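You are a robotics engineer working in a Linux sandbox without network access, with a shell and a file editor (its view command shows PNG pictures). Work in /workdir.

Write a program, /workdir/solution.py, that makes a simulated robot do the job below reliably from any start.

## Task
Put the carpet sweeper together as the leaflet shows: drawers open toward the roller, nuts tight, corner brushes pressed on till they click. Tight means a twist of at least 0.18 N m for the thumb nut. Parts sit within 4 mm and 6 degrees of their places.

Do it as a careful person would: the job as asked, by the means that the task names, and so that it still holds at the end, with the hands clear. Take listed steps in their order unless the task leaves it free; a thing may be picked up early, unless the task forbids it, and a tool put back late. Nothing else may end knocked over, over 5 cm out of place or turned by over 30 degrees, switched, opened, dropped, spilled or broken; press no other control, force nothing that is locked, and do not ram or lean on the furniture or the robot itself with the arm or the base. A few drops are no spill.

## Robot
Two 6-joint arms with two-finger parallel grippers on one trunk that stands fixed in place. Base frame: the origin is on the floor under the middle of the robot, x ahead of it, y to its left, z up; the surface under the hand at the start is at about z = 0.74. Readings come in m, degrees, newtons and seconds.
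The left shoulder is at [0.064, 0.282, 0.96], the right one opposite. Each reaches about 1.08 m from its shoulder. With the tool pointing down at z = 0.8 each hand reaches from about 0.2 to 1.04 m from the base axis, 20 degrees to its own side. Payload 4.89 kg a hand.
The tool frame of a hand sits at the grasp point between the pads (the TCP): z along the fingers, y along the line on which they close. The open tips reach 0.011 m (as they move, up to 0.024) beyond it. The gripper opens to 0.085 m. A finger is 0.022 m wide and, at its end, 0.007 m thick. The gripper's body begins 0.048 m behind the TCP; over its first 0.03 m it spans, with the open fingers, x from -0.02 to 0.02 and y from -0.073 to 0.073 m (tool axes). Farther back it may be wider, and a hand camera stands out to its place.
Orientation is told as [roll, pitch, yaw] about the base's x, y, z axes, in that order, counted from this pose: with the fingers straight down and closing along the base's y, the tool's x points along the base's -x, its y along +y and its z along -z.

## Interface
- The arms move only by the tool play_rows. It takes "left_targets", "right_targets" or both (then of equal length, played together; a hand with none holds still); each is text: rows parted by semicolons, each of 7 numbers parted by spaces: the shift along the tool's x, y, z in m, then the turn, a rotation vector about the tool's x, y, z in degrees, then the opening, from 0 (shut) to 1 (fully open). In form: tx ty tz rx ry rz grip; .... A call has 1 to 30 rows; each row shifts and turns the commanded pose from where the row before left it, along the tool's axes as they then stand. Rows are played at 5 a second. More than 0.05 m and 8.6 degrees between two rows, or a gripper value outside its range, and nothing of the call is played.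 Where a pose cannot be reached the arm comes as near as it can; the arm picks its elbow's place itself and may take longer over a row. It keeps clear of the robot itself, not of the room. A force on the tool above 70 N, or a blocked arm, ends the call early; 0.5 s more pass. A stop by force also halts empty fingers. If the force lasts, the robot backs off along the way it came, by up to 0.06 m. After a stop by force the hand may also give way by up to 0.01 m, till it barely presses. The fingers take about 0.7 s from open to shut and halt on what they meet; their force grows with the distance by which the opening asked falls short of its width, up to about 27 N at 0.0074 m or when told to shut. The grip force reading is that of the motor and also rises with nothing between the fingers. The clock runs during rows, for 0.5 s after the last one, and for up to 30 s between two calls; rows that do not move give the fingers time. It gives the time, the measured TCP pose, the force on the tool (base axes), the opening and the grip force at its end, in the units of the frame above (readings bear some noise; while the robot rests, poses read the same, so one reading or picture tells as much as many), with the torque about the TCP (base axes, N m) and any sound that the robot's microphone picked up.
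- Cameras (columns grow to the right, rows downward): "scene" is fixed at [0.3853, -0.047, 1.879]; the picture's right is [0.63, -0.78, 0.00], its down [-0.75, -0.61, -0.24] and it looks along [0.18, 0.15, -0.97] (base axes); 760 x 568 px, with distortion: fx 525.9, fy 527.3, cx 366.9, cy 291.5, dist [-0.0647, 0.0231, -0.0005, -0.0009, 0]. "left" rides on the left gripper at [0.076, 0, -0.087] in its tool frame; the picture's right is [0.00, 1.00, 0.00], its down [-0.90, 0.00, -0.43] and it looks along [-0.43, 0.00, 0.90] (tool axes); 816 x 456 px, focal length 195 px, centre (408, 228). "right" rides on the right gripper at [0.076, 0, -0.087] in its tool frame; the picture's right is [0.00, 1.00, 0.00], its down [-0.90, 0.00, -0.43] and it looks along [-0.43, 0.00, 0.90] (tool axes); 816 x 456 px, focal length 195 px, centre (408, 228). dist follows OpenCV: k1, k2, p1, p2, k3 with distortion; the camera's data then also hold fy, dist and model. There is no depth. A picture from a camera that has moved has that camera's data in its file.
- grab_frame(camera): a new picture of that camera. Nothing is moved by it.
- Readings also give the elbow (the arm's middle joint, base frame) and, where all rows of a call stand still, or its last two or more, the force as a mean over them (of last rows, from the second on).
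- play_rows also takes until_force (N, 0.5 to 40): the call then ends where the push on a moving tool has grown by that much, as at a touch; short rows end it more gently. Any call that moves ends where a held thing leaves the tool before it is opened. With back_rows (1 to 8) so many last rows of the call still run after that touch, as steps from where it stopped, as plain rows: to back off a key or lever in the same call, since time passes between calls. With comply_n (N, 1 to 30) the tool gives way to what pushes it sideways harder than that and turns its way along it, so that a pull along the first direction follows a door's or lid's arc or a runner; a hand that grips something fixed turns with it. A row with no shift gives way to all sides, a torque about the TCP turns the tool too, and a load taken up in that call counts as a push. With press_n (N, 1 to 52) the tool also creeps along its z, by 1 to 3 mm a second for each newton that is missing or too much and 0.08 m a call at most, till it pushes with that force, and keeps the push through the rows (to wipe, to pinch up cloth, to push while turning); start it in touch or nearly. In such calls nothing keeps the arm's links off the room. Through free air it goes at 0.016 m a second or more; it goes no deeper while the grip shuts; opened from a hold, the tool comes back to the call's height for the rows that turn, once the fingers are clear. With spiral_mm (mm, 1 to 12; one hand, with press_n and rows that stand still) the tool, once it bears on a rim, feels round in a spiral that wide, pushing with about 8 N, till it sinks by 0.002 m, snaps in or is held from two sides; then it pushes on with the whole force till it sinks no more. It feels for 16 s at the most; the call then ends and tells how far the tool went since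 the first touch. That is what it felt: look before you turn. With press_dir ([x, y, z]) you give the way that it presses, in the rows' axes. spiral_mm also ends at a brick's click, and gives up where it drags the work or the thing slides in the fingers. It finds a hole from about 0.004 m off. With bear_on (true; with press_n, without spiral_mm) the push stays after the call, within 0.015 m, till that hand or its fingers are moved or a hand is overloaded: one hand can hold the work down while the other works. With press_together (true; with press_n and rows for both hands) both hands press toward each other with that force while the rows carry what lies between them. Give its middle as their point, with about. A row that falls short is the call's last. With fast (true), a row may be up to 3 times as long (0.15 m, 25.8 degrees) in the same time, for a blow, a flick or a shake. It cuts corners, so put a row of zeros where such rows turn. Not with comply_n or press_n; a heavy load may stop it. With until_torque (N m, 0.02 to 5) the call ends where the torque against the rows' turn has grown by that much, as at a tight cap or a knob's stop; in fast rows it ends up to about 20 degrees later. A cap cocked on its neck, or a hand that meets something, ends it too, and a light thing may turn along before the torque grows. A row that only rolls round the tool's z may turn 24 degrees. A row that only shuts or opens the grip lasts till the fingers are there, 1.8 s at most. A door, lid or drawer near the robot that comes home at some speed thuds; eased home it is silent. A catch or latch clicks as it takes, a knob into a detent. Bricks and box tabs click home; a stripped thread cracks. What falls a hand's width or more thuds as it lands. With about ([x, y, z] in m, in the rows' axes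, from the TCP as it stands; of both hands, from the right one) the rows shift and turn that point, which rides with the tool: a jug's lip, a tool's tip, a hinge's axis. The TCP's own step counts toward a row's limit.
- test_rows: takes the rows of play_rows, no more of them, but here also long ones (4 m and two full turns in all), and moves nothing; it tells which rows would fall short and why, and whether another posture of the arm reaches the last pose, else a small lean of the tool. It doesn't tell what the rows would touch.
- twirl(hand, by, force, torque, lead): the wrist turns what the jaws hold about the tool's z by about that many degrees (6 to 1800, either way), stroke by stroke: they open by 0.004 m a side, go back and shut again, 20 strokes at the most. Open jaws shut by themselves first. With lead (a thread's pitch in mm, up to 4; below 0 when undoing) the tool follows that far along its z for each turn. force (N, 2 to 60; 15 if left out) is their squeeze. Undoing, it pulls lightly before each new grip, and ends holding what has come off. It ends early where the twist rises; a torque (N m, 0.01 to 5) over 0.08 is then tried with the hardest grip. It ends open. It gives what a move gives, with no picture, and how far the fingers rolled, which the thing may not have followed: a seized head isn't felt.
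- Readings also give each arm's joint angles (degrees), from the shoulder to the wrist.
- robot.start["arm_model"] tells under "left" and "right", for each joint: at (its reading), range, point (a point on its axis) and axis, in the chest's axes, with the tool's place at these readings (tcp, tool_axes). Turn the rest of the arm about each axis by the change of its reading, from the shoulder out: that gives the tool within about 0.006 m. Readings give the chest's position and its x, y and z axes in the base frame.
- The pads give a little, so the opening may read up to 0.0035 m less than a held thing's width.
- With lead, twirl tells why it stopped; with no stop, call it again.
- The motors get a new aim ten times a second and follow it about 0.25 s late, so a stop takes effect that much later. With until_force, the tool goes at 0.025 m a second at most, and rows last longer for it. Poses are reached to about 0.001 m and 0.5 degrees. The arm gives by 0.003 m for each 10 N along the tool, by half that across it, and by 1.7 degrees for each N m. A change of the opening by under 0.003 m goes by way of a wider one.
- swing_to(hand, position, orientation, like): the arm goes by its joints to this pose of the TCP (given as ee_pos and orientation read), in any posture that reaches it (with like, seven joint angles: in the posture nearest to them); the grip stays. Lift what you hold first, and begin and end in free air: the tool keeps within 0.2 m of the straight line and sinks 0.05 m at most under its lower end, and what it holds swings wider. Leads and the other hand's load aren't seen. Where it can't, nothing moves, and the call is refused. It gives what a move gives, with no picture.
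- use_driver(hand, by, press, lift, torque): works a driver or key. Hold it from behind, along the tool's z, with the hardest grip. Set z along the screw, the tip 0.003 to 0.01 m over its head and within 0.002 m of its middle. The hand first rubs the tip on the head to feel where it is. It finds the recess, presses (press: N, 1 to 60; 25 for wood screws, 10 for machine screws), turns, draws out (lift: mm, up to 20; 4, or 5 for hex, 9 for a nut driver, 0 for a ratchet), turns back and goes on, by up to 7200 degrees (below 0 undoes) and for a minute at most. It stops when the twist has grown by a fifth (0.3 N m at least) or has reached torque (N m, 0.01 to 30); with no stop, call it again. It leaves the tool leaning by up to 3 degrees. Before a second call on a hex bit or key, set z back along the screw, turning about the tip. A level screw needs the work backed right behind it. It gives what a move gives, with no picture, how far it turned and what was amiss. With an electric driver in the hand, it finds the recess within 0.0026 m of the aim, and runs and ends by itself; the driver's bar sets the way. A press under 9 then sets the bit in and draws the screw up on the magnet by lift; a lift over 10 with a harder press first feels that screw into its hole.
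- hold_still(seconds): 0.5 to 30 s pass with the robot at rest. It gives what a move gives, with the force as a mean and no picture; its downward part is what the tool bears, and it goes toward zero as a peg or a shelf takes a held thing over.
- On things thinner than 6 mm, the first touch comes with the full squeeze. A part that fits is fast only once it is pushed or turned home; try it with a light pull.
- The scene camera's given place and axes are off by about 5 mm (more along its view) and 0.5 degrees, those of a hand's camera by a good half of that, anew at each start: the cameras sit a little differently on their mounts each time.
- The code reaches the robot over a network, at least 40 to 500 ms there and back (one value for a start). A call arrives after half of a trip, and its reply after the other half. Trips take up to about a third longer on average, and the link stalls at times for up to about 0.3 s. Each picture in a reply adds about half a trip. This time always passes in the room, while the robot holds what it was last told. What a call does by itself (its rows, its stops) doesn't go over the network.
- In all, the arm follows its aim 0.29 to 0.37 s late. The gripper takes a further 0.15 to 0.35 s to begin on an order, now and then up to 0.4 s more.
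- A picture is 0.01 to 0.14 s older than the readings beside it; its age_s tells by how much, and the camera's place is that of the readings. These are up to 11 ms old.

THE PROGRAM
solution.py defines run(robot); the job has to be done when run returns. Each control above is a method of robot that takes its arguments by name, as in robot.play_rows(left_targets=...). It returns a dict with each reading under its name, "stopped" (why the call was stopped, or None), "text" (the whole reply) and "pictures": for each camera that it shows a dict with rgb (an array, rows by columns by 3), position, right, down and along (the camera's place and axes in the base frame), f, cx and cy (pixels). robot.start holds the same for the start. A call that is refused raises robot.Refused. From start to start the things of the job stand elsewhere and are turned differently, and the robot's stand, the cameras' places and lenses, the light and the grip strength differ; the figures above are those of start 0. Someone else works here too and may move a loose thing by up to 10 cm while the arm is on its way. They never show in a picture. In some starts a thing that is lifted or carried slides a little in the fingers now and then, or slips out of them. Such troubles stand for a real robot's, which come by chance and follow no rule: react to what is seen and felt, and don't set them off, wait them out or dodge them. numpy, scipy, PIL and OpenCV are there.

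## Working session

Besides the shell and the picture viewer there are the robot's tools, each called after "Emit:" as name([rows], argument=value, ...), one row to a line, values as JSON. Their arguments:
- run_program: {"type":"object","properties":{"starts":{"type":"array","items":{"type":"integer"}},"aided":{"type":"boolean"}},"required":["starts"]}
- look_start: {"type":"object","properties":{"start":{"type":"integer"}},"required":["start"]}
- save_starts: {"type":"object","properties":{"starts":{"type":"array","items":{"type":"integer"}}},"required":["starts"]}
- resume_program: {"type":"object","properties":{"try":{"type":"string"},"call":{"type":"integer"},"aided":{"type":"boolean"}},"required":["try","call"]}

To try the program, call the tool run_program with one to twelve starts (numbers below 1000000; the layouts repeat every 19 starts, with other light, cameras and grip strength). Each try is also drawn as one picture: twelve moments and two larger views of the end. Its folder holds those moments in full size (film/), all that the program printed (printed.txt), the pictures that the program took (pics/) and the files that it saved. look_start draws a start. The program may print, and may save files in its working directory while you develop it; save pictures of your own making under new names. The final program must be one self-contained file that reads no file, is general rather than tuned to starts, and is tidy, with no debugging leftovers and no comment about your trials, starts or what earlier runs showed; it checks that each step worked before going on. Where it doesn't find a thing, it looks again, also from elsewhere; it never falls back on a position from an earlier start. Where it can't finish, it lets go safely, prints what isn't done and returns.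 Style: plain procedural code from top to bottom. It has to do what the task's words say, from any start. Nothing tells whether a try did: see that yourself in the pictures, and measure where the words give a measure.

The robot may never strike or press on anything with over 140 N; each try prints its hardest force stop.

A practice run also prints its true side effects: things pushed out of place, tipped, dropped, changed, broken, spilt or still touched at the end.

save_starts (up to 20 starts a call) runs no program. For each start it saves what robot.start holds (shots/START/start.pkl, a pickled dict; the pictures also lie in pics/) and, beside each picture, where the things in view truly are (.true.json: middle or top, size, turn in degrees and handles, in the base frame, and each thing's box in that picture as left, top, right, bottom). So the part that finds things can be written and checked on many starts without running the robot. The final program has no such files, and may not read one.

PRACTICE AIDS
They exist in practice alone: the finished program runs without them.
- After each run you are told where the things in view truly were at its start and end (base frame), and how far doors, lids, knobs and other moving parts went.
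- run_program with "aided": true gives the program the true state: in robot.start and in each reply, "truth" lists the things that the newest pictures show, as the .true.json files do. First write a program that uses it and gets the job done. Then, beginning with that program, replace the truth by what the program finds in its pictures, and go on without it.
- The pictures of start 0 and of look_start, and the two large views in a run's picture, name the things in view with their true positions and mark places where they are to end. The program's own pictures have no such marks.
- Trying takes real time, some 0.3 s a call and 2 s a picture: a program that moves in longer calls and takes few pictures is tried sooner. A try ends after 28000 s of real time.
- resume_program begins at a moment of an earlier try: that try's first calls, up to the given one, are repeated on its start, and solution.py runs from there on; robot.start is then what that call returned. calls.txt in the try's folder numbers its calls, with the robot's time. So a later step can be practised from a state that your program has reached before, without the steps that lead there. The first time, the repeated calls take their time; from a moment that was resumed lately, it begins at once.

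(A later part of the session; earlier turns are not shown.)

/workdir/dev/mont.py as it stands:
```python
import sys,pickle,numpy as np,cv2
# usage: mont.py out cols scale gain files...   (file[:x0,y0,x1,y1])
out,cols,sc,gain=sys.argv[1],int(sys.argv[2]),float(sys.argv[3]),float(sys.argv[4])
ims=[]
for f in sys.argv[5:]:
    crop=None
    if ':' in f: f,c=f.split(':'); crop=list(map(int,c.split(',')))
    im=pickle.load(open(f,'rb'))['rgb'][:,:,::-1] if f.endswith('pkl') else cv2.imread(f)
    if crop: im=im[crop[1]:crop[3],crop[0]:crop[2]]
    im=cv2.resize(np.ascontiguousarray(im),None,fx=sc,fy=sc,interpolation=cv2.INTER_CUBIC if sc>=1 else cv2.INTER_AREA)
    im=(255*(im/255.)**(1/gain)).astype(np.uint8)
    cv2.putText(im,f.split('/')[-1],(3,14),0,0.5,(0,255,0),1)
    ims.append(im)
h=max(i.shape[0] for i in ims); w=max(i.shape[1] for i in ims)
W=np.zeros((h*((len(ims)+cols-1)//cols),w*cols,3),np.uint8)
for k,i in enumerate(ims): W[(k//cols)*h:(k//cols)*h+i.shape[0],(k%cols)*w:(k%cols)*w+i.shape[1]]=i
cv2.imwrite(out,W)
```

Emit:
run_program(starts=[0])

```text
start 0: the program ran to its end; ended at 115 s after 59 calls; force stops 0; side effects: none; picture: runs/010_start0/film.png
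truly, at the start (base frame, m): sweeper shell middle [0.462, 0.027, 0.768], turned 3.0 degrees; brush roller middle [0.469, 0.33, 0.765], turned 24.0 degrees; sweeper wheel middle [0.82, 0.437, 0.774], turned 170.0 degrees; sweeper wheel middle [0.811, 0.386, 0.774], turned 170.0 degrees; sweeper wheel middle [0.802, 0.335, 0.774], turned 170.0 degrees; sweeper wheel middle [0.794, 0.284, 0.774], turned 170.0 degrees; dust drawer middle [0.605, 0.348, 0.764], turned -95.0 degrees; axle plate middle [0.663, -0.305, 0.753], turned 8.0 degrees; dust drawer middle [0.69, 0.339, 0.764], turned -85.0 degrees; axle plate middle [0.752, -0.292, 0.753], turned 8.0 degrees; thumb nut middle [0.58, -0.279, 0.746], turned 26.0 degrees; corner brush middle [0.407, -0.22, 0.751], turned 135.0 degrees; thumb nut middle [0.752, -0.029, 0.746], turned 139.0 degrees; corner brush middle [0.443, -0.345, 0.751], turned 31.0 degrees; plate rest middle [0.707, -0.299, 0.745], turned -82.0 degrees; wheel cradle middle [0.806, 0.361, 0.759], turned -100.0 degrees
truly, at the end (base frame, m): sweeper shell middle [0.462, 0.027, 0.768], turned 3.0 degrees; brush roller middle [0.469, 0.33, 0.765], turned 24.0 degrees; sweeper wheel middle [0.82, 0.437, 0.774], turned 170.0 degrees; sweeper wheel middle [0.811, 0.386, 0.774], turned 170.0 degrees; sweeper wheel middle [0.802, 0.335, 0.774], turned 170.0 degrees; sweeper wheel middle [0.794, 0.284, 0.774], turned 170.0 degrees; dust drawer middle [0.605, 0.348, 0.764], turned -95.0 degrees; axle plate middle [0.663, -0.305, 0.753], turned 8.0 degrees; dust drawer middle [0.69, 0.339, 0.764], turned -85.0 degrees; axle plate middle [0.752, -0.292, 0.753], turned 8.0 degrees; thumb nut middle [0.58, -0.279, 0.746], turned 26.0 degrees; corner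 brush middle [0.353, -0.101, 0.79], turned -132.0 degrees; thumb nut middle [0.752, -0.029, 0.746], turned 139.0 degrees; corner brush middle [0.576, -0.066, 0.792], turned 144.0 degrees; keeper bar middle [0.65, 0.707, 0.748], turned -90.0 degrees; keeper bar middle [0.65, 0.755, 0.748], turned -90.0 degrees
ver [584.1 -88.2 110. ] [0.0, 0.2, 93.3] F [0.7, 0.5, -0.5] w 45.6 26.5 |  
hover [582.8 -88.4  88.6] [-0.2, 0.0, 93.2] F [0.2, 0.0, -0.3] w 45.6 26.7 |  
touch (base 33.7) [582.9 -88.   82.6] [-0.2, 0.0, 93.2] F [0.2, 0.2, 1.2] w 45.6 26.4 | stopped in row 1 (right hand): the force on the tool changed by as much as was asked; the  
top [583.4 -87.7  73.4] [0.4, -0.2, 93.2] F [-0.1, -0.5, 0.1] w 0.2 14.2 |  
push8 [583.4 -87.5  71.8] [0.3, -0.2, 93.2] F [0.3, 0.0, 1.2] w 0.2 17.4 | stopped in row 1 (right hand): the force on the tool changed by as much as was asked; the  
push14 [583.3 -87.6  71.8] [0.1, -0.2, 93.2] F [-1.7, 1.0, 13.4] w 0.2 17.0 |  
push20 [583.3 -87.6  71.6] [0.1, -0.3, 93.3] F [-5.7, -0.1, 27.6] w 0.2 16.9 |  
push28 [583.2 -87.7  71.6] [-0.1, -0.4, 93.3] F [-7.9, 0.9, 39.3] w 0.2 16.6 |  
push38 [583.2 -87.7  71.6] [0.0, -0.5, 93.3] F [-11.1, 2.5, 50.7] w 0.2 16.9 |  
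grip [ 406.8 -220.2   30.6] [-0.2, 0.1, 0.1] F [1.1, -0.4, -0.3] w 44.1 3.9 |  
up [ 406.1 -219.6   59.5] [0.1, -0.3, -0.4] F [-0.4, 0.0, -0.2] w 44.1 3.6 |  
hold 0.0441 3.1
hold 0.0441 4.0
hold 0.0441 4.5
over [ 354.8 -101.6  111.4] [0.1, 0.0, 93.3] F [-0.1, 0.5, -0.6] w 44.1 4.1 |  
hover [ 352.8 -101.1   84.7] [0.1, -0.1, 93.2] F [-0.2, -0.2, -0.1] w 44.1 3.5 |  
touch (base 30.7) [ 353.2 -101.7   68.6] [0.2, -0.1, 93.2] F [-0.3, 0.0, -2.7] w 44.1 3.9 | stopped in row 1 (right hand): the force on the tool changed by as much as was asked; the  ['heard: snap']
top [ 353.2 -100.7   84.4] [-0.1, 0.4, 93.2] F [-0.2, -0.2, 1.2] w 0.3 17.3 | stopped in row 1 (right hand): the force on the tool changed by as much as was asked; the  
push8 [ 353.2 -100.7   84.4] [-0.1, 0.3, 93.2] F [-0.1, -0.9, 2.7] w 0.3 17.4 | stopped in row 1 (right hand): the force on the tool changed by as much as was asked; the  
push14 [ 353.2 -100.8   84.4] [-0.1, 0.2, 93.2] F [1.1, -0.2, 1.0] w 0.3 17.4 | stopped in row 1 (right hand): the force on the tool changed by as much as was asked; the  
push20 [ 353.3 -100.8   84.4] [-0.1, 0.2, 93.2] F [0.3, 0.0, 1.2] w 0.3 19.7 | stopped in row 1 (right hand): the force on the tool changed by as much as was asked; the  
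push28 [ 353.4 -100.8   84.4] [-0.1, 0.2, 93.2] F [0.0, -0.3, 1.9] w 0.3 17.3 | stopped in row 1 (right hand): the force on the tool changed by as much as was asked; the  
push38 [ 353.4 -100.8   84.4] [-0.1, 0.2, 93.2] F [-0.5, 0.8, 1.8] w 0.3 17.0 | stopped in row 1 (right hand): the force on the tool changed by as much as was asked; the
```

```bash
cd /workdir; head -16 runs/010_start0/printed.txt | sed 's/stopped in row . (right hand): the force on the tool changed by as much as was asked; the/UF/'
```

```text
grip [ 440.6 -344.3   34.8] [0.0, 0.0, 0.0] F [0.5, -0.1, -0.2] w 45.6 26.6 |  
up [ 443.1 -344.6   59.8] [0.0, 0.0, 0.0] F [-0.2, -0.2, -0.5] w 45.6 26.7 |  
hold 0.0456 26.2
hold 0.0456 26.9
hold 0.0456 27.1
over [584.1 -88.2 110. ] [0.0, 0.2, 93.3] F [0.7, 0.5, -0.5] w 45.6 26.5 |  
hover [582.8 -88.4  88.6] [-0.2, 0.0, 93.2] F [0.2, 0.0, -0.3] w 45.6 26.7 |  
touch (base 33.7) [582.9 -88.   82.6] [-0.2, 0.0, 93.2] F [0.2, 0.2, 1.2] w 45.6 26.4 | UF  
top [583.4 -87.7  73.4] [0.4, -0.2, 93.2] F [-0.1, -0.5, 0.1] w 0.2 14.2 |  
push8 [583.4 -87.5  71.8] [0.3, -0.2, 93.2] F [0.3, 0.0, 1.2] w 0.2 17.4 | UF  
push14 [583.3 -87.6  71.8] [0.1, -0.2, 93.2] F [-1.7, 1.0, 13.4] w 0.2 17.0 |  
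push20 [583.3 -87.6  71.6] [0.1, -0.3, 93.3] F [-5.7, -0.1, 27.6] w 0.2 16.9 |  
push28 [583.2 -87.7  71.6] [-0.1, -0.4, 93.3] F [-7.9, 0.9, 39.3] w 0.2 16.6 |  
push38 [583.2 -87.7  71.6] [0.0, -0.5, 93.3] F [-11.1, 2.5, 50.7] w 0.2 16.9 |  
grip [ 406.8 -220.2   30.6] [-0.2, 0.1, 0.1] F [1.1, -0.4, -0.3] w 44.1 3.9 |  
up [ 406.1 -219.6   59.5] [0.1, -0.3, -0.4] F [-0.4, 0.0, -0.2] w 44.1 3.6 |  
```

```bash
cd /workdir
R=runs/007_start0; C=258,130,558,380; python3 dev/mont.py v/a.png 5 1.33 1.7 $R/{w1a,w1b,w1d,w1e,w1g,p1a,p1c,p1e,p1f,roe}.pkl:$C runs/008_start0/{n0c,n0e,n0g,n0t3}.pkl:$C runs/009_start0/n0z.pkl:$C
```

```text
(no output)
```

View /workdir/v/a.png

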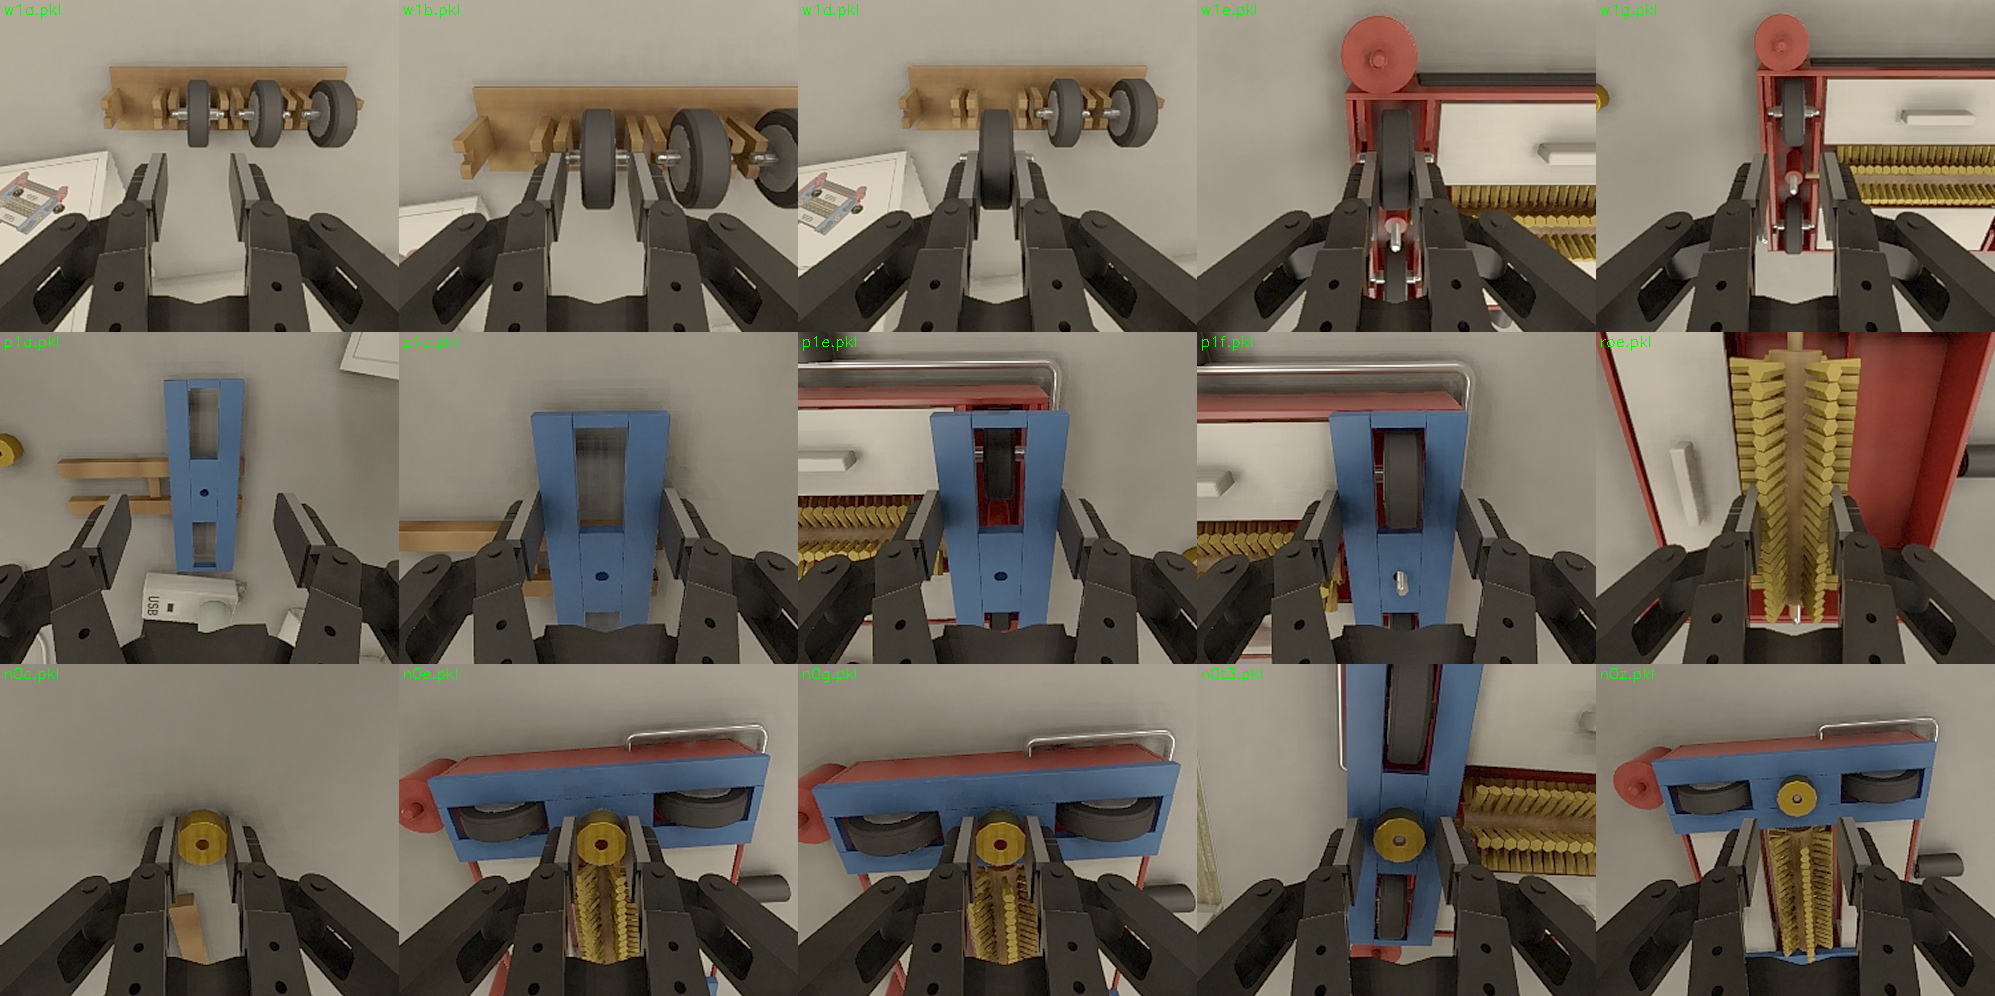

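```bash
cd /workdir && ls -la . dev shots runs
```

```text
.:
total 48
drwxr-xr-x  8 agent agent 4096 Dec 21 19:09 .
drwxr-xr-x 22 root  root  4096 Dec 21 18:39 ..
drwxr-xr-x  2 agent agent 4096 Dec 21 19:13 dev
drwxr-xr-x  2 agent agent 4096 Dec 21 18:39 pics
drwxr-xr-x 11 agent agent 4096 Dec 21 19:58 runs
drwxr-xr-x 21 agent agent 4096 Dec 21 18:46 shots
-rw-r--r--  1 agent agent 5516 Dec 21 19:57 solution.py
drwxr-xr-x  3 agent agent 4096 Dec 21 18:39 start0
drwxr-xr-x  2 agent agent 4096 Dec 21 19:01 v

dev:
total 60
drwxr-xr-x 2 agent agent 4096 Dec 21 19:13 .
drwxr-xr-x 8 agent agent 4096 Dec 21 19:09 ..
-rw-r--r-- 1 agent agent 2040 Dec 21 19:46 exp2.py
-rw-r--r-- 1 agent agent 2499 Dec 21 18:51 explib.py
-rw-r--r-- 1 agent agent  726 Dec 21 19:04 g_shell.pkl
-rw-r--r-- 1 agent agent  781 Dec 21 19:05 g_shell2.pkl
-rw-r--r-- 1 agent agent  895 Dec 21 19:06 g_shell3.pkl
-rw-r--r-- 1 agent agent 3438 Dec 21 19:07 m_parts.py
-rw-r--r-- 1 agent agent 1995 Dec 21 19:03 m_shell.py
-rw-r--r-- 1 agent agent 1969 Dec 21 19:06 m_shell2.py
-rw-r--r-- 1 agent agent  745 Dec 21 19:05 m_shell3.py
-rw-r--r-- 1 agent agent 4471 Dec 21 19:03 meas.py
-rw-r--r-- 1 agent agent  934 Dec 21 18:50 mont.py
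-rw-r--r-- 1 agent agent 1069 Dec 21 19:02 ortho.py

runs:
total 44
drwxr-xr-x 11 agent agent 4096 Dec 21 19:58 .
drwxr-xr-x  8 agent agent 4096 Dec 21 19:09 ..
drwxr-xr-x  4 agent agent 4096 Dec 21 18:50 002_start0
drwxr-xr-x  4 agent agent 4096 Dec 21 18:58 003_start0
drwxr-xr-x  4 agent agent 4096 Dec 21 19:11 004_start0
drwxr-xr-x  4 agent agent 4096 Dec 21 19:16 005_start0
drwxr-xr-x  4 agent agent 4096 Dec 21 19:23 006_start0
drwxr-xr-x  4 agent agent 4096 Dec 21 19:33 007_start0
drwxr-xr-x  4 agent agent 4096 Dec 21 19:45 008_start0
drwxr-xr-x  4 agent agent 4096 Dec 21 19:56 009_start0
drwxr-xr-x  4 agent agent 4096 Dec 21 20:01 010_start0

shots:
total 84
drwxr-xr-x 21 agent agent 4096 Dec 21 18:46 .
drwxr-xr-x  8 agent agent 4096 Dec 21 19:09 ..
drwxr-xr-x  3 agent agent 4096 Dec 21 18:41 0
drwxr-xr-x  3 agent agent 4096 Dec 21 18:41 1
drwxr-xr-x  3 agent agent 4096 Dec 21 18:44 10
drwxr-xr-x  3 agent agent 4096 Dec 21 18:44 11
drwxr-xr-x  3 agent agent 4096 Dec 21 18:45 12
drwxr-xr-x  3 agent agent 4096 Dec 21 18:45 13
drwxr-xr-x  3 agent agent 4096 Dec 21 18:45 14
drwxr-xr-x  3 agent agent 4096 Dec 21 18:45 15
drwxr-xr-x  3 agent agent 4096 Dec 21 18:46 16
drwxr-xr-x  3 agent agent 4096 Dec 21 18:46 17
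drwxr-xr-x  3 agent agent 4096 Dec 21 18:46 18
drwxr-xr-x  3 agent agent 4096 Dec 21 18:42 2
drwxr-xr-x  3 agent agent 4096 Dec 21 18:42 3
drwxr-xr-x  3 agent agent 4096 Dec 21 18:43 4
drwxr-xr-x  3 agent agent 4096 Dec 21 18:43 5
drwxr-xr-x  3 agent agent 4096 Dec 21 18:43 6
drwxr-xr-x  3 agent agent 4096 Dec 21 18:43 7
drwxr-xr-x  3 agent agent 4096 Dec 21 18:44 8
drwxr-xr-x  3 agent agent 4096 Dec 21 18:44 9
```

```bash
cd /workdir && cat dev/explib.py dev/exp2.py dev/meas.py dev/ortho.py dev/mont.py
```

```text
import numpy as np, pickle, cv2
from scipy.spatial.transform import Rotation as Rot
R0=np.diag([-1.,1,-1])
S={}
def rot(rpy): return Rot.from_euler('xyz',rpy,degrees=True).as_matrix()@R0
def init(robot):
    S['r']=robot; S['last']=robot.start
    for h in('left','right'):
        S[h]=[np.array(robot.start[h+'_ee_pos']),rot(robot.start[h+'_orientation']),min(1,robot.start[h+'_opening']/0.085)]
def sync(h):
    r=S['last']; S[h][0]=np.array(r[h+'_ee_pos']); S[h][1]=rot(r[h+'_orientation'])
def rows(h,p,R,g,step=0.045,astep=8):
    p0,Ra,g0=S[h]
    rv=Rot.from_matrix(Ra.T@R).as_rotvec()
    n=max(1,int(np.ceil(max(np.linalg.norm(p-p0)/step,np.degrees(np.linalg.norm(rv))/astep))))
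    out=[]
    for i in range(n):
        Ri=Ra@Rot.from_rotvec(rv*i/n).as_matrix()
        out.append(list(Ri.T@(p-p0)/n)+list(np.degrees(rv/n))+[g])
    return out
def txt(rs): return '; '.join(' '.join('%.6f'%x for x in r) for r in rs)
def go(h,p,rpy=None,g=None,step=0.045,**kw):
    p=np.array(p,float); R=S[h][1] if rpy is None else (rot(rpy) if np.ndim(rpy)==1 else rpy); g=S[h][2] if g is None else g
    rs=rows(h,p,R,g,step)
    for i in range(0,len(rs),30):
        r=S['r'].play_rows(**{h+'_targets':txt(rs[i:i+30])},**kw); S['last']=r
        if r['stopped']: break
    S[h]=[p,R,g]
    print('go',h,np.round(p,4),'->',r[h+'_ee_pos'],r[h+'_orientation'],r[h+'_ft_force'],r[h+'_opening'],r['stopped'],'t',r['time'])
    if r['stopped']: sync(h); print(r['text'])
    return r
def snap(c,name):
    r=S['r'].grab_frame(camera=c); p=r['pictures'][c]
    p=dict(p); p['read']={k:v for k,v in S['last'].items() if k not in('pictures','text','arm_model')}; p['truth']=r.get('truth')
    pickle.dump(p,open(name+'.pkl','wb'))
    return p
def truth(name):
    t=S['r'].start['truth']
    return t
CAM=np.array([0.076,0,-0.087])
def view(h,target,dist,yaw,tilt,name,up=0):
    """camera looks at target from dist; tilt = angle of the optical axis from straight down; up: target this many degrees above the centre"""
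    R=Rot.from_euler('z',yaw,degrees=True).as_matrix()@rot([0,25.4-tilt-up,0])
    d=Rot.from_euler('z',yaw,degrees=True).apply([np.sin(np.radians(tilt)),0,-np.cos(np.radians(tilt))])
    p=np.array(target)-dist*d-R@CAM
    cur=S[h][0]
    zs=0.86
    if min(cur[2],p[2])<zs:
        if cur[2]<zs: go(h,[cur[0],cur[1],zs])
        go(h,[p[0],p[1],max(p[2],zs)],R)
    go(h,p,R,until_force=8) if p[2]<0.80 else go(h,p,R)
    S['last']=S['r'].hold_still(seconds=0.5)
    return snap(h,name)
def tip(w): return np.interp(w,[0,.012,.025,.042,.059,.072,.085],[.024,.0242,.0238,.0223,.0191,.0156,.0108])
def brief(tag,h,r):
    s=r['stopped']; extra=[l for l in r['text'].split('\n') if not l.startswith(('left','right','chest','time','stopped'))]
    print(tag,np.round(np.array(r[h+'_ee_pos'])*1000-[0,0,740],1),r[h+'_orientation'],'F',r[h+'_ft_force'],'w',round(r[h+'_opening']*1000,1),r[h+'_gripper_force'],'|',(s or '')[:90],extra or '')
def mv(h,p=None,yaw=None,w=None,tag=None,step=0.045,**kw):
    sync(h)
    p=S[h][0] if p is None else np.array(p,float)/1000+[0,0,.74]
    R=S[h][1] if yaw is None else rot([0,0,yaw]); g=S[h][2] if w is None else w/85
    rs=rows(h,p,R,g,step)
    for i in range(0,len(rs),30):
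        r=S['r'].play_rows(**{h+'_targets':txt(rs[i:i+30])},**kw); S['last']=r
    S[h][2]=g
    if tag or r['stopped']: brief(tag,h,r)
    return r
def grip(h,w,tag=None):
    S[h][2]=w/85
    r=S['r'].play_rows(**{h+'_targets':txt([[0]*6+[w/85]]*2)}); S['last']=r
    if tag: brief(tag,h,r)
    return r
def here(h): return np.array(S['last'][h+'_ee_pos'])*1000-[0,0,740]
SH=(462.08,17.08,3.24)
def sh(x,y):
    a=np.radians(SH[2]); return [SH[0]+x*np.cos(a)-y*np.sin(a),SH[1]+x*np.sin(a)+y*np.cos(a)]
def pick(h,xy,yaw,ztip,w,wopen,name,zc=130):
    z=ztip+1000*tip(w/1000)
    mv(h,[*here(h)[:2],zc]); mv(h,[*xy,zc],yaw,wopen); snap(h,name+'a')
    mv(h,[*xy,z+20],yaw); mv(h,[*xy,z+10],yaw); mv(h,[*xy,z],yaw,until_force=4,tag=name+' down'); snap(h,name+'b')
    grip(h,0,name+' grip'); snap(h,name+'c')
    mv(h,[*xy,zc],yaw,tag=name+' up'); snap(h,name+'d')
    return z
def put(h,xy,yaw,zhover,zend,wopen,name,zc=130):
    mv(h,[*xy,zc],yaw); mv(h,[*xy,zhover],yaw);mv(h,[*xy,zhover],yaw,tag=name+' hover'); snap(h,name+'e')
    mv(h,[*xy,zend-3],yaw,until_force=5,tag=name+' seat(%.1f)'%zend); snap(h,name+'f')
    grip(h,wopen); mv(h,[*xy,zc],yaw); snap(h,name+'g')
def call(h,tag,f,**kw):
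    r=getattr(S['r'],f)(**kw); S['last']=r; brief(tag,h,r); print('    T',r[h+'_ft_torque'],r['time']); return r
import pickle,numpy as np,cv2
from scipy.spatial.transform import Rotation as Rot
from scipy.ndimage import map_coordinates
def load(f):
    p=pickle.load(open(f,'rb')); p['A']=np.stack([p['right'],p['down'],p['along']],1)
    u,s,vt=np.linalg.svd(p['A']); p['A']=u@vt
    p['im']=p['rgb'].astype(np.float32); p['name']=f.split('/')[-1]
    return p
def cam(p,c): return p['position']+p['A']@(c[:3]/1000), p['A']@Rot.from_rotvec(np.radians(c[3:6])).as_matrix()
def proj(p,c,X):
    o,A=cam(p,c); d=(X-o)@A
    return np.stack([p['cx']-.5+p['f']*d[...,0]/d[...,2],p['cy']-.5+p['f']*d[...,1]/d[...,2]],-1)
def seg(a,b,n):
    a=np.array(a,float);b=np.array(b,float); t=(np.arange(n)+.5)/n
    return a+t[:,None]*(b-a), np.tile((b-a)/np.linalg.norm(b-a),(n,1))
def circ(c,r,n,u=(1,0,0),v=(0,1,0)):
    t=np.arange(n)*2*np.pi/n; u=np.array(u,float); v=np.array(v,float)
    return np.array(c)+r*(np.cos(t)[:,None]*u+np.sin(t)[:,None]*v), -np.sin(t)[:,None]*u+np.cos(t)[:,None]*v
GM=np.zeros((456,816),np.uint8)
cv2.fillPoly(GM,[np.array([[100,456],[205,312],[270,298],[315,250],[345,250],[345,290],[322,340],[330,372],[355,347],[460,347],[487,372],[495,340],[470,290],[470,250],[500,250],[545,298],[610,312],[720,456]])],1)
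GM=cv2.dilate(GM,np.ones((7,7),np.uint8))
def world(g,pre,X):
    R=Rot.from_euler('z',g[pre+'yaw'],degrees=True).as_matrix()
    return (X@R.T+[g[pre+'x'],g[pre+'y'],740])/1000
def blocked(o,X,boxes):
    hid=np.zeros(len(X),bool); d=o-X
    for lo,hi in boxes:
        lo=np.array(lo)+.4; hi=np.array(hi)-.4
        with np.errstate(all='ignore'):
            t0=(lo-X)/d; t1=(hi-X)/d
        tn=np.minimum(t0,t1).max(1); tf=np.maximum(t0,t1).min(1)
        hid|=(tf>np.maximum(tn,0))&(tn<1)
    return hid
def fit(views,g,free,model,pre,ranges=(3,2,1.5,1.2,1.2),cpre='c',verbose=True):
    """model(g,eye_local)-> list of (points,tangents), boxes"""
    def C(g): return np.array([g[cpre+str(i)] for i in range(6)])
    def pts(g,p):
        o,A=cam(p,C(g)); R=Rot.from_euler('z',g[pre+'yaw'],degrees=True).as_matrix()
        eye=(o*1000-[g[pre+'x'],g[pre+'y'],740])@R
        E,B=model(g,eye); X=np.vstack([e[0] for e in E]); T=np.vstack([e[1] for e in E])
        return X,T,B,eye
    for rg in ranges:
        obs=[]
        for p in views:
            X,T,B,eye=pts(g,p); uv=proj(p,C(g),world(g,pre,X)); t=proj(p,C(g),world(g,pre,X+T*.1))-uv
            t/=np.linalg.norm(t,axis=1)[:,None]+1e-12; n=np.stack([-t[:,1],t[:,0]],1)
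            ok=(uv[:,0]>5)&(uv[:,0]<810)&(uv[:,1]>5)&(uv[:,1]<450)&~blocked(eye,X,B)
            ok&=GM[np.clip(uv[:,1],0,455).astype(int),np.clip(uv[:,0],0,815).astype(int)]==0
            s=np.arange(-rg-.5,rg+.51,.25)
            def prof(d): 
                return sum(np.stack([map_coordinates(p['im'][...,k],(uv[:,None,:]+(s[None,:,None]+d)*n[:,None,:]+w*t[:,None,:]).transpose(2,0,1)[::-1],order=1) for k in range(3)],-1) for w in(-.7,0,.7))/3
            G=np.linalg.norm(prof(.7)-prof(-.7),axis=2)
            k=(G*np.exp(-.5*(s/(1.5*rg))**2)).argmax(1); kk=np.clip(k,1,len(s)-2); i=np.arange(len(k))
            for _ in range(3):
                kk=np.clip(kk+(G[i,kk+1]>G[i,kk]).astype(int)-(G[i,kk-1]>G[i,kk]).astype(int),1,len(s)-2)
            a,b,c=G[i,kk-1],G[i,kk],G[i,kk+1]
            ok&=(b>=a)&(b>=c)&(b>10)
            off=s[kk]+.25*np.clip(.5*(a-c)/(a-2*b+c-1e-9),-1,1)
            obs.append((ok,uv+off[:,None]*n,n)); p['ok']=ok; p['uv']=uv; p['m']=uv+off[:,None]*n
        def res(g): return np.concatenate([((proj(p,C(g),world(g,pre,pts(g,p)[0]))-m)*n).sum(1)[ok] for p,(ok,m,n) in zip(views,obs)])
        for it in range(3):
            r=res(g); J=np.stack([(res({**g,k:g[k]+.01})-r)/.01 for k in free],1)
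            w=1/(1+(r/max(.3,rg/4))**2)
            H=J.T@(J*w[:,None])+1e-2*np.eye(len(free)); d=-np.linalg.solve(H,J.T@(w*r))
            for k,x in zip(free,d): g[k]+=x
    r=res(g); sd=np.sqrt(np.diag(np.linalg.inv(H)))*.3
    if verbose:
        print('n',len(r),'med',np.median(abs(r)).round(3),' '.join('%s=%.2f(%.2f)'%(k,g[k],s) for k,s in zip(free,sd)))
    return g
def draw(p,crop=None,sc=3):
    im=cv2.resize((255*(p['rgb'][:,:,::-1]/255.)**(1/1.5)).astype(np.uint8),None,fx=sc,fy=sc,interpolation=cv2.INTER_CUBIC)
    for (u,v),ok in zip(p['uv'],p['ok']):
        if abs(u)<2000 and abs(v)<2000: cv2.circle(im,(int((u+.5)*sc),int((v+.5)*sc)),1,(0,255,0) if ok else (255,100,0),-1)
    return im if crop is None else im[crop[1]*sc:crop[3]*sc,crop[0]*sc:crop[2]*sc]
import pickle,numpy as np,cv2
def load(f): return pickle.load(open(f,'rb'))
def proj(p,X):
    d=X-p['position']; z=d@p['along']
    return np.stack([p['cx']+p['f']*(d@p['right'])/z,p['cy']+p['f']*(d@p['down'])/z],-1)
def plane(p,o,u,v,ur,vr,res,gain=1.5,grid=0.01):
    us=np.arange(ur[0],ur[1],res); vs=np.arange(vr[1],vr[0],-res)
    X=np.array(o)+us[None,:,None]*np.array(u)+vs[:,None,None]*np.array(v)
    uv=proj(p,X).astype(np.float32)
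    im=cv2.remap(np.ascontiguousarray(p['rgb'][:,:,::-1]),uv[...,0]-0.5,uv[...,1]-0.5,cv2.INTER_CUBIC)
    im=(255*(im/255.)**(1/gain)).astype(np.uint8)
    for k in range(int(np.ceil(ur[0]/grid)),int(ur[1]/grid)+1):
        x=int(round((k*grid-ur[0])/res)); cv2.line(im,(x,0),(x,8),(0,255,0),1)
        if k%2==0: cv2.putText(im,'%d'%round(k*grid*1000),(x-10,20),0,0.4,(0,255,0),1)
    for k in range(int(np.ceil(vr[0]/grid)),int(vr[1]/grid)+1):
        y=int(round((vr[1]-k*grid)/res)); cv2.line(im,(0,y),(8,y),(0,255,0),1)
        if k%2==0: cv2.putText(im,'%d'%round(k*grid*1000),(10,y+4),0,0.4,(0,255,0),1)
    return im
import sys,pickle,numpy as np,cv2
# usage: mont.py out cols scale gain files...   (file[:x0,y0,x1,y1])
out,cols,sc,gain=sys.argv[1],int(sys.argv[2]),float(sys.argv[3]),float(sys.argv[4])
ims=[]
for f in sys.argv[5:]:
    crop=None
    if ':' in f: f,c=f.split(':'); crop=list(map(int,c.split(',')))
    im=pickle.load(open(f,'rb'))['rgb'][:,:,::-1] if f.endswith('pkl') else cv2.imread(f)
    if crop: im=im[crop[1]:crop[3],crop[0]:crop[2]]
    im=cv2.resize(np.ascontiguousarray(im),None,fx=sc,fy=sc,interpolation=cv2.INTER_CUBIC if sc>=1 else cv2.INTER_AREA)
    im=(255*(im/255.)**(1/gain)).astype(np.uint8)
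    cv2.putText(im,f.split('/')[-1],(3,14),0,0.5,(0,255,0),1)
    ims.append(im)
h=max(i.shape[0] for i in ims); w=max(i.shape[1] for i in ims)
W=np.zeros((h*((len(ims)+cols-1)//cols),w*cols,3),np.uint8)
for k,i in enumerate(ims): W[(k//cols)*h:(k//cols)*h+i.shape[0],(k%cols)*w:(k%cols)*w+i.shape[1]]=i
cv2.imwrite(out,W)
```

```bash
cd /workdir && ls v start0/pics runs/003_start0 runs/007_start0 | head -220; cat shots/3/pics/*scene*.true.json | head -60
```

```text
runs/003_start0:
c0.pkl
c1.pkl
c2.pkl
calls.txt
d0.pkl
d1.pkl
d2.pkl
d3.pkl
film
film.png
l0.pkl
l1.pkl
n0.pkl
n1.pkl
p0.pkl
p1.pkl
p2.pkl
pics
printed.txt
r0.pkl
r1.pkl
r2.pkl
s0.pkl
s1.pkl
s10.pkl
s11.pkl
s12.pkl
s13.pkl
s14.pkl
s2.pkl
s3.pkl
s4.pkl
s5.pkl
s6.pkl
s7.pkl
s8.pkl
s9.pkl
solution.py
w0.pkl
w1.pkl
w2.pkl
w3.pkl

runs/007_start0:
calls.txt
dAa.pkl
dAb.pkl
dAc.pkl
dAd.pkl
dAe.pkl
dAf.pkl
dAg.pkl
film
film.png
p0a.pkl
p0b.pkl
p0c.pkl
p0d.pkl
p0e.pkl
p0f.pkl
p0g.pkl
p1a.pkl
p1b.pkl
p1c.pkl
p1d.pkl
p1e.pkl
p1f.pkl
p1g.pkl
pics
printed.txt
roe.pkl
rof.pkl
rog.pkl
solution.py
w0a.pkl
w0b.pkl
w0c.pkl
w0d.pkl
w0e.pkl
w0f.pkl
w0g.pkl
w1a.pkl
w1b.pkl
w1c.pkl
w1d.pkl
w1e.pkl
w1f.pkl
w1g.pkl
w2a.pkl
w2b.pkl
w2c.pkl
w2d.pkl
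w2e.pkl
w2f.pkl
w2g.pkl
w3a.pkl
w3b.pkl
w3c.pkl
w3d.pkl
w3e.pkl
w3f.pkl
w3g.pkl

start0/pics:
000_left.json
000_left.png
000_right.json
000_right.png
000_scene.json
000_scene.png

v:
a.png
b.png
c.png
leaf.png
m0.png
m12.png
m18.png
m6.png
{"time_s": 0.0, "things": [{"name": "sweeper shell", "centre": [0.648, -0.008, 0.768], "size": [0.295, 0.283, 0.057], "yaw": -89.0, "tilt": 0, "foot_top_z": [0.74, 0.797], "box": [282, 215, 484, 391]}, {"name": "brush roller", "centre": [0.492, 0.276, 0.765], "size": [0.049, 0.054, 0.194], "yaw": 2.0, "tilt": 90, "foot_top_z": [0.74, 0.789], "box": [185, 396, 297, 459]}, {"name": "sweeper wheel", "centre": [0.787, 0.352, 0.774], "size": [0.054, 0.054, 0.041], "yaw": -178.0, "tilt": 90, "foot_top_z": [0.738, 0.809], "box": [150, 256, 163, 271]}, {"name": "sweeper wheel", "centre": [0.789, 0.3, 0.774], "size": [0.054, 0.054, 0.041], "yaw": -178.0, "tilt": 90, "foot_top_z": [0.738, 0.809], "box": [168, 245, 193, 278]}, {"name": "sweeper wheel", "centre": [0.791, 0.249, 0.774], "size": [0.054, 0.054, 0.041], "yaw": -178.0, "tilt": 90, "foot_top_z": [0.738, 0.809], "box": [198, 236, 222, 268]}, {"name": "sweeper wheel", "centre": [0.793, 0.197, 0.774], "size": [0.054, 0.054, 0.041], "yaw": -178.0, "tilt": 90, "foot_top_z": [0.738, 0.809], "box": [228, 226, 251, 259]}, {"name": "dust drawer", "centre": [0.584, 0.248, 0.764], "size": [0.166, 0.054, 0.048], "yaw": -97.0, "tilt": 0, "foot_top_z": [0.74, 0.788], "handles": [[0.584, 0.248, 0.782]], "box": [185, 339, 295, 396]}, {"name": "axle plate", "centre": [0.665, -0.289, 0.753], "size": [0.058, 0.188, 0.007], "yaw": -11.0, "tilt": 0, "foot_top_z": [0.75, 0.757], "box": [474, 213, 586, 256]}, {"name": "dust drawer", "centre": [0.705, 0.289, 0.764], "size": [0.166, 0.054, 0.048], "yaw": -92.0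, "tilt": 0, "foot_top_z": [0.74, 0.788], "handles": [[0.705, 0.289, 0.782]], "box": [177, 277, 254, 321]}, {"name": "axle plate", "centre": [0.753, -0.307, 0.753], "size": [0.058, 0.188, 0.007], "yaw": -11.0, "tilt": 0, "foot_top_z": [0.75, 0.757], "box": [465, 170, 574, 210]}, {"name": "thumb nut", "centre": [0.578, -0.314, 0.746], "size": [0.026, 0.026, 0.013], "yaw": 105.0, "tilt": 0, "foot_top_z": [0.74, 0.753], "box": [553, 267, 570, 284]}, {"name": "corner brush", "centre": [0.485, -0.249, 0.751], "size": [0.046, 0.046, 0.022], "yaw": -49.0, "tilt": 0, "foot_top_z": [0.74, 0.761], "box": [537, 321, 564, 347]}, {"name": "thumb nut", "centre": [0.417, -0.171, 0.746], "size": [0.026, 0.026, 0.013], "yaw": 131.0, "tilt": 0, "foot_top_z": [0.74, 0.753], "box": [513, 380, 530, 397]}, {"name": "corner brush", "centre": [0.377, -0.314, 0.751], "size": [0.046, 0.046, 0.022], "yaw": 38.0, "tilt": 0, "foot_top_z": [0.74, 0.761], "box": [600, 369, 629, 397]}, {"name": "plate rest", "centre": [0.709, -0.298, 0.745], "size": [0.054, 0.16, 0.01], "yaw": -101.0, "tilt": 0, "foot_top_z": [0.74, 0.75], "box": [500, 173, 548, 257]}, {"name": "white plug", "centre": [0.567, -0.489, 0.745], "size": [0.016, 0.01, 0.045], "yaw": 0.0, "tilt": 90, "foot_top_z": [0.74, 0.75], "box": [642, 247, 667, 260]}]}
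```

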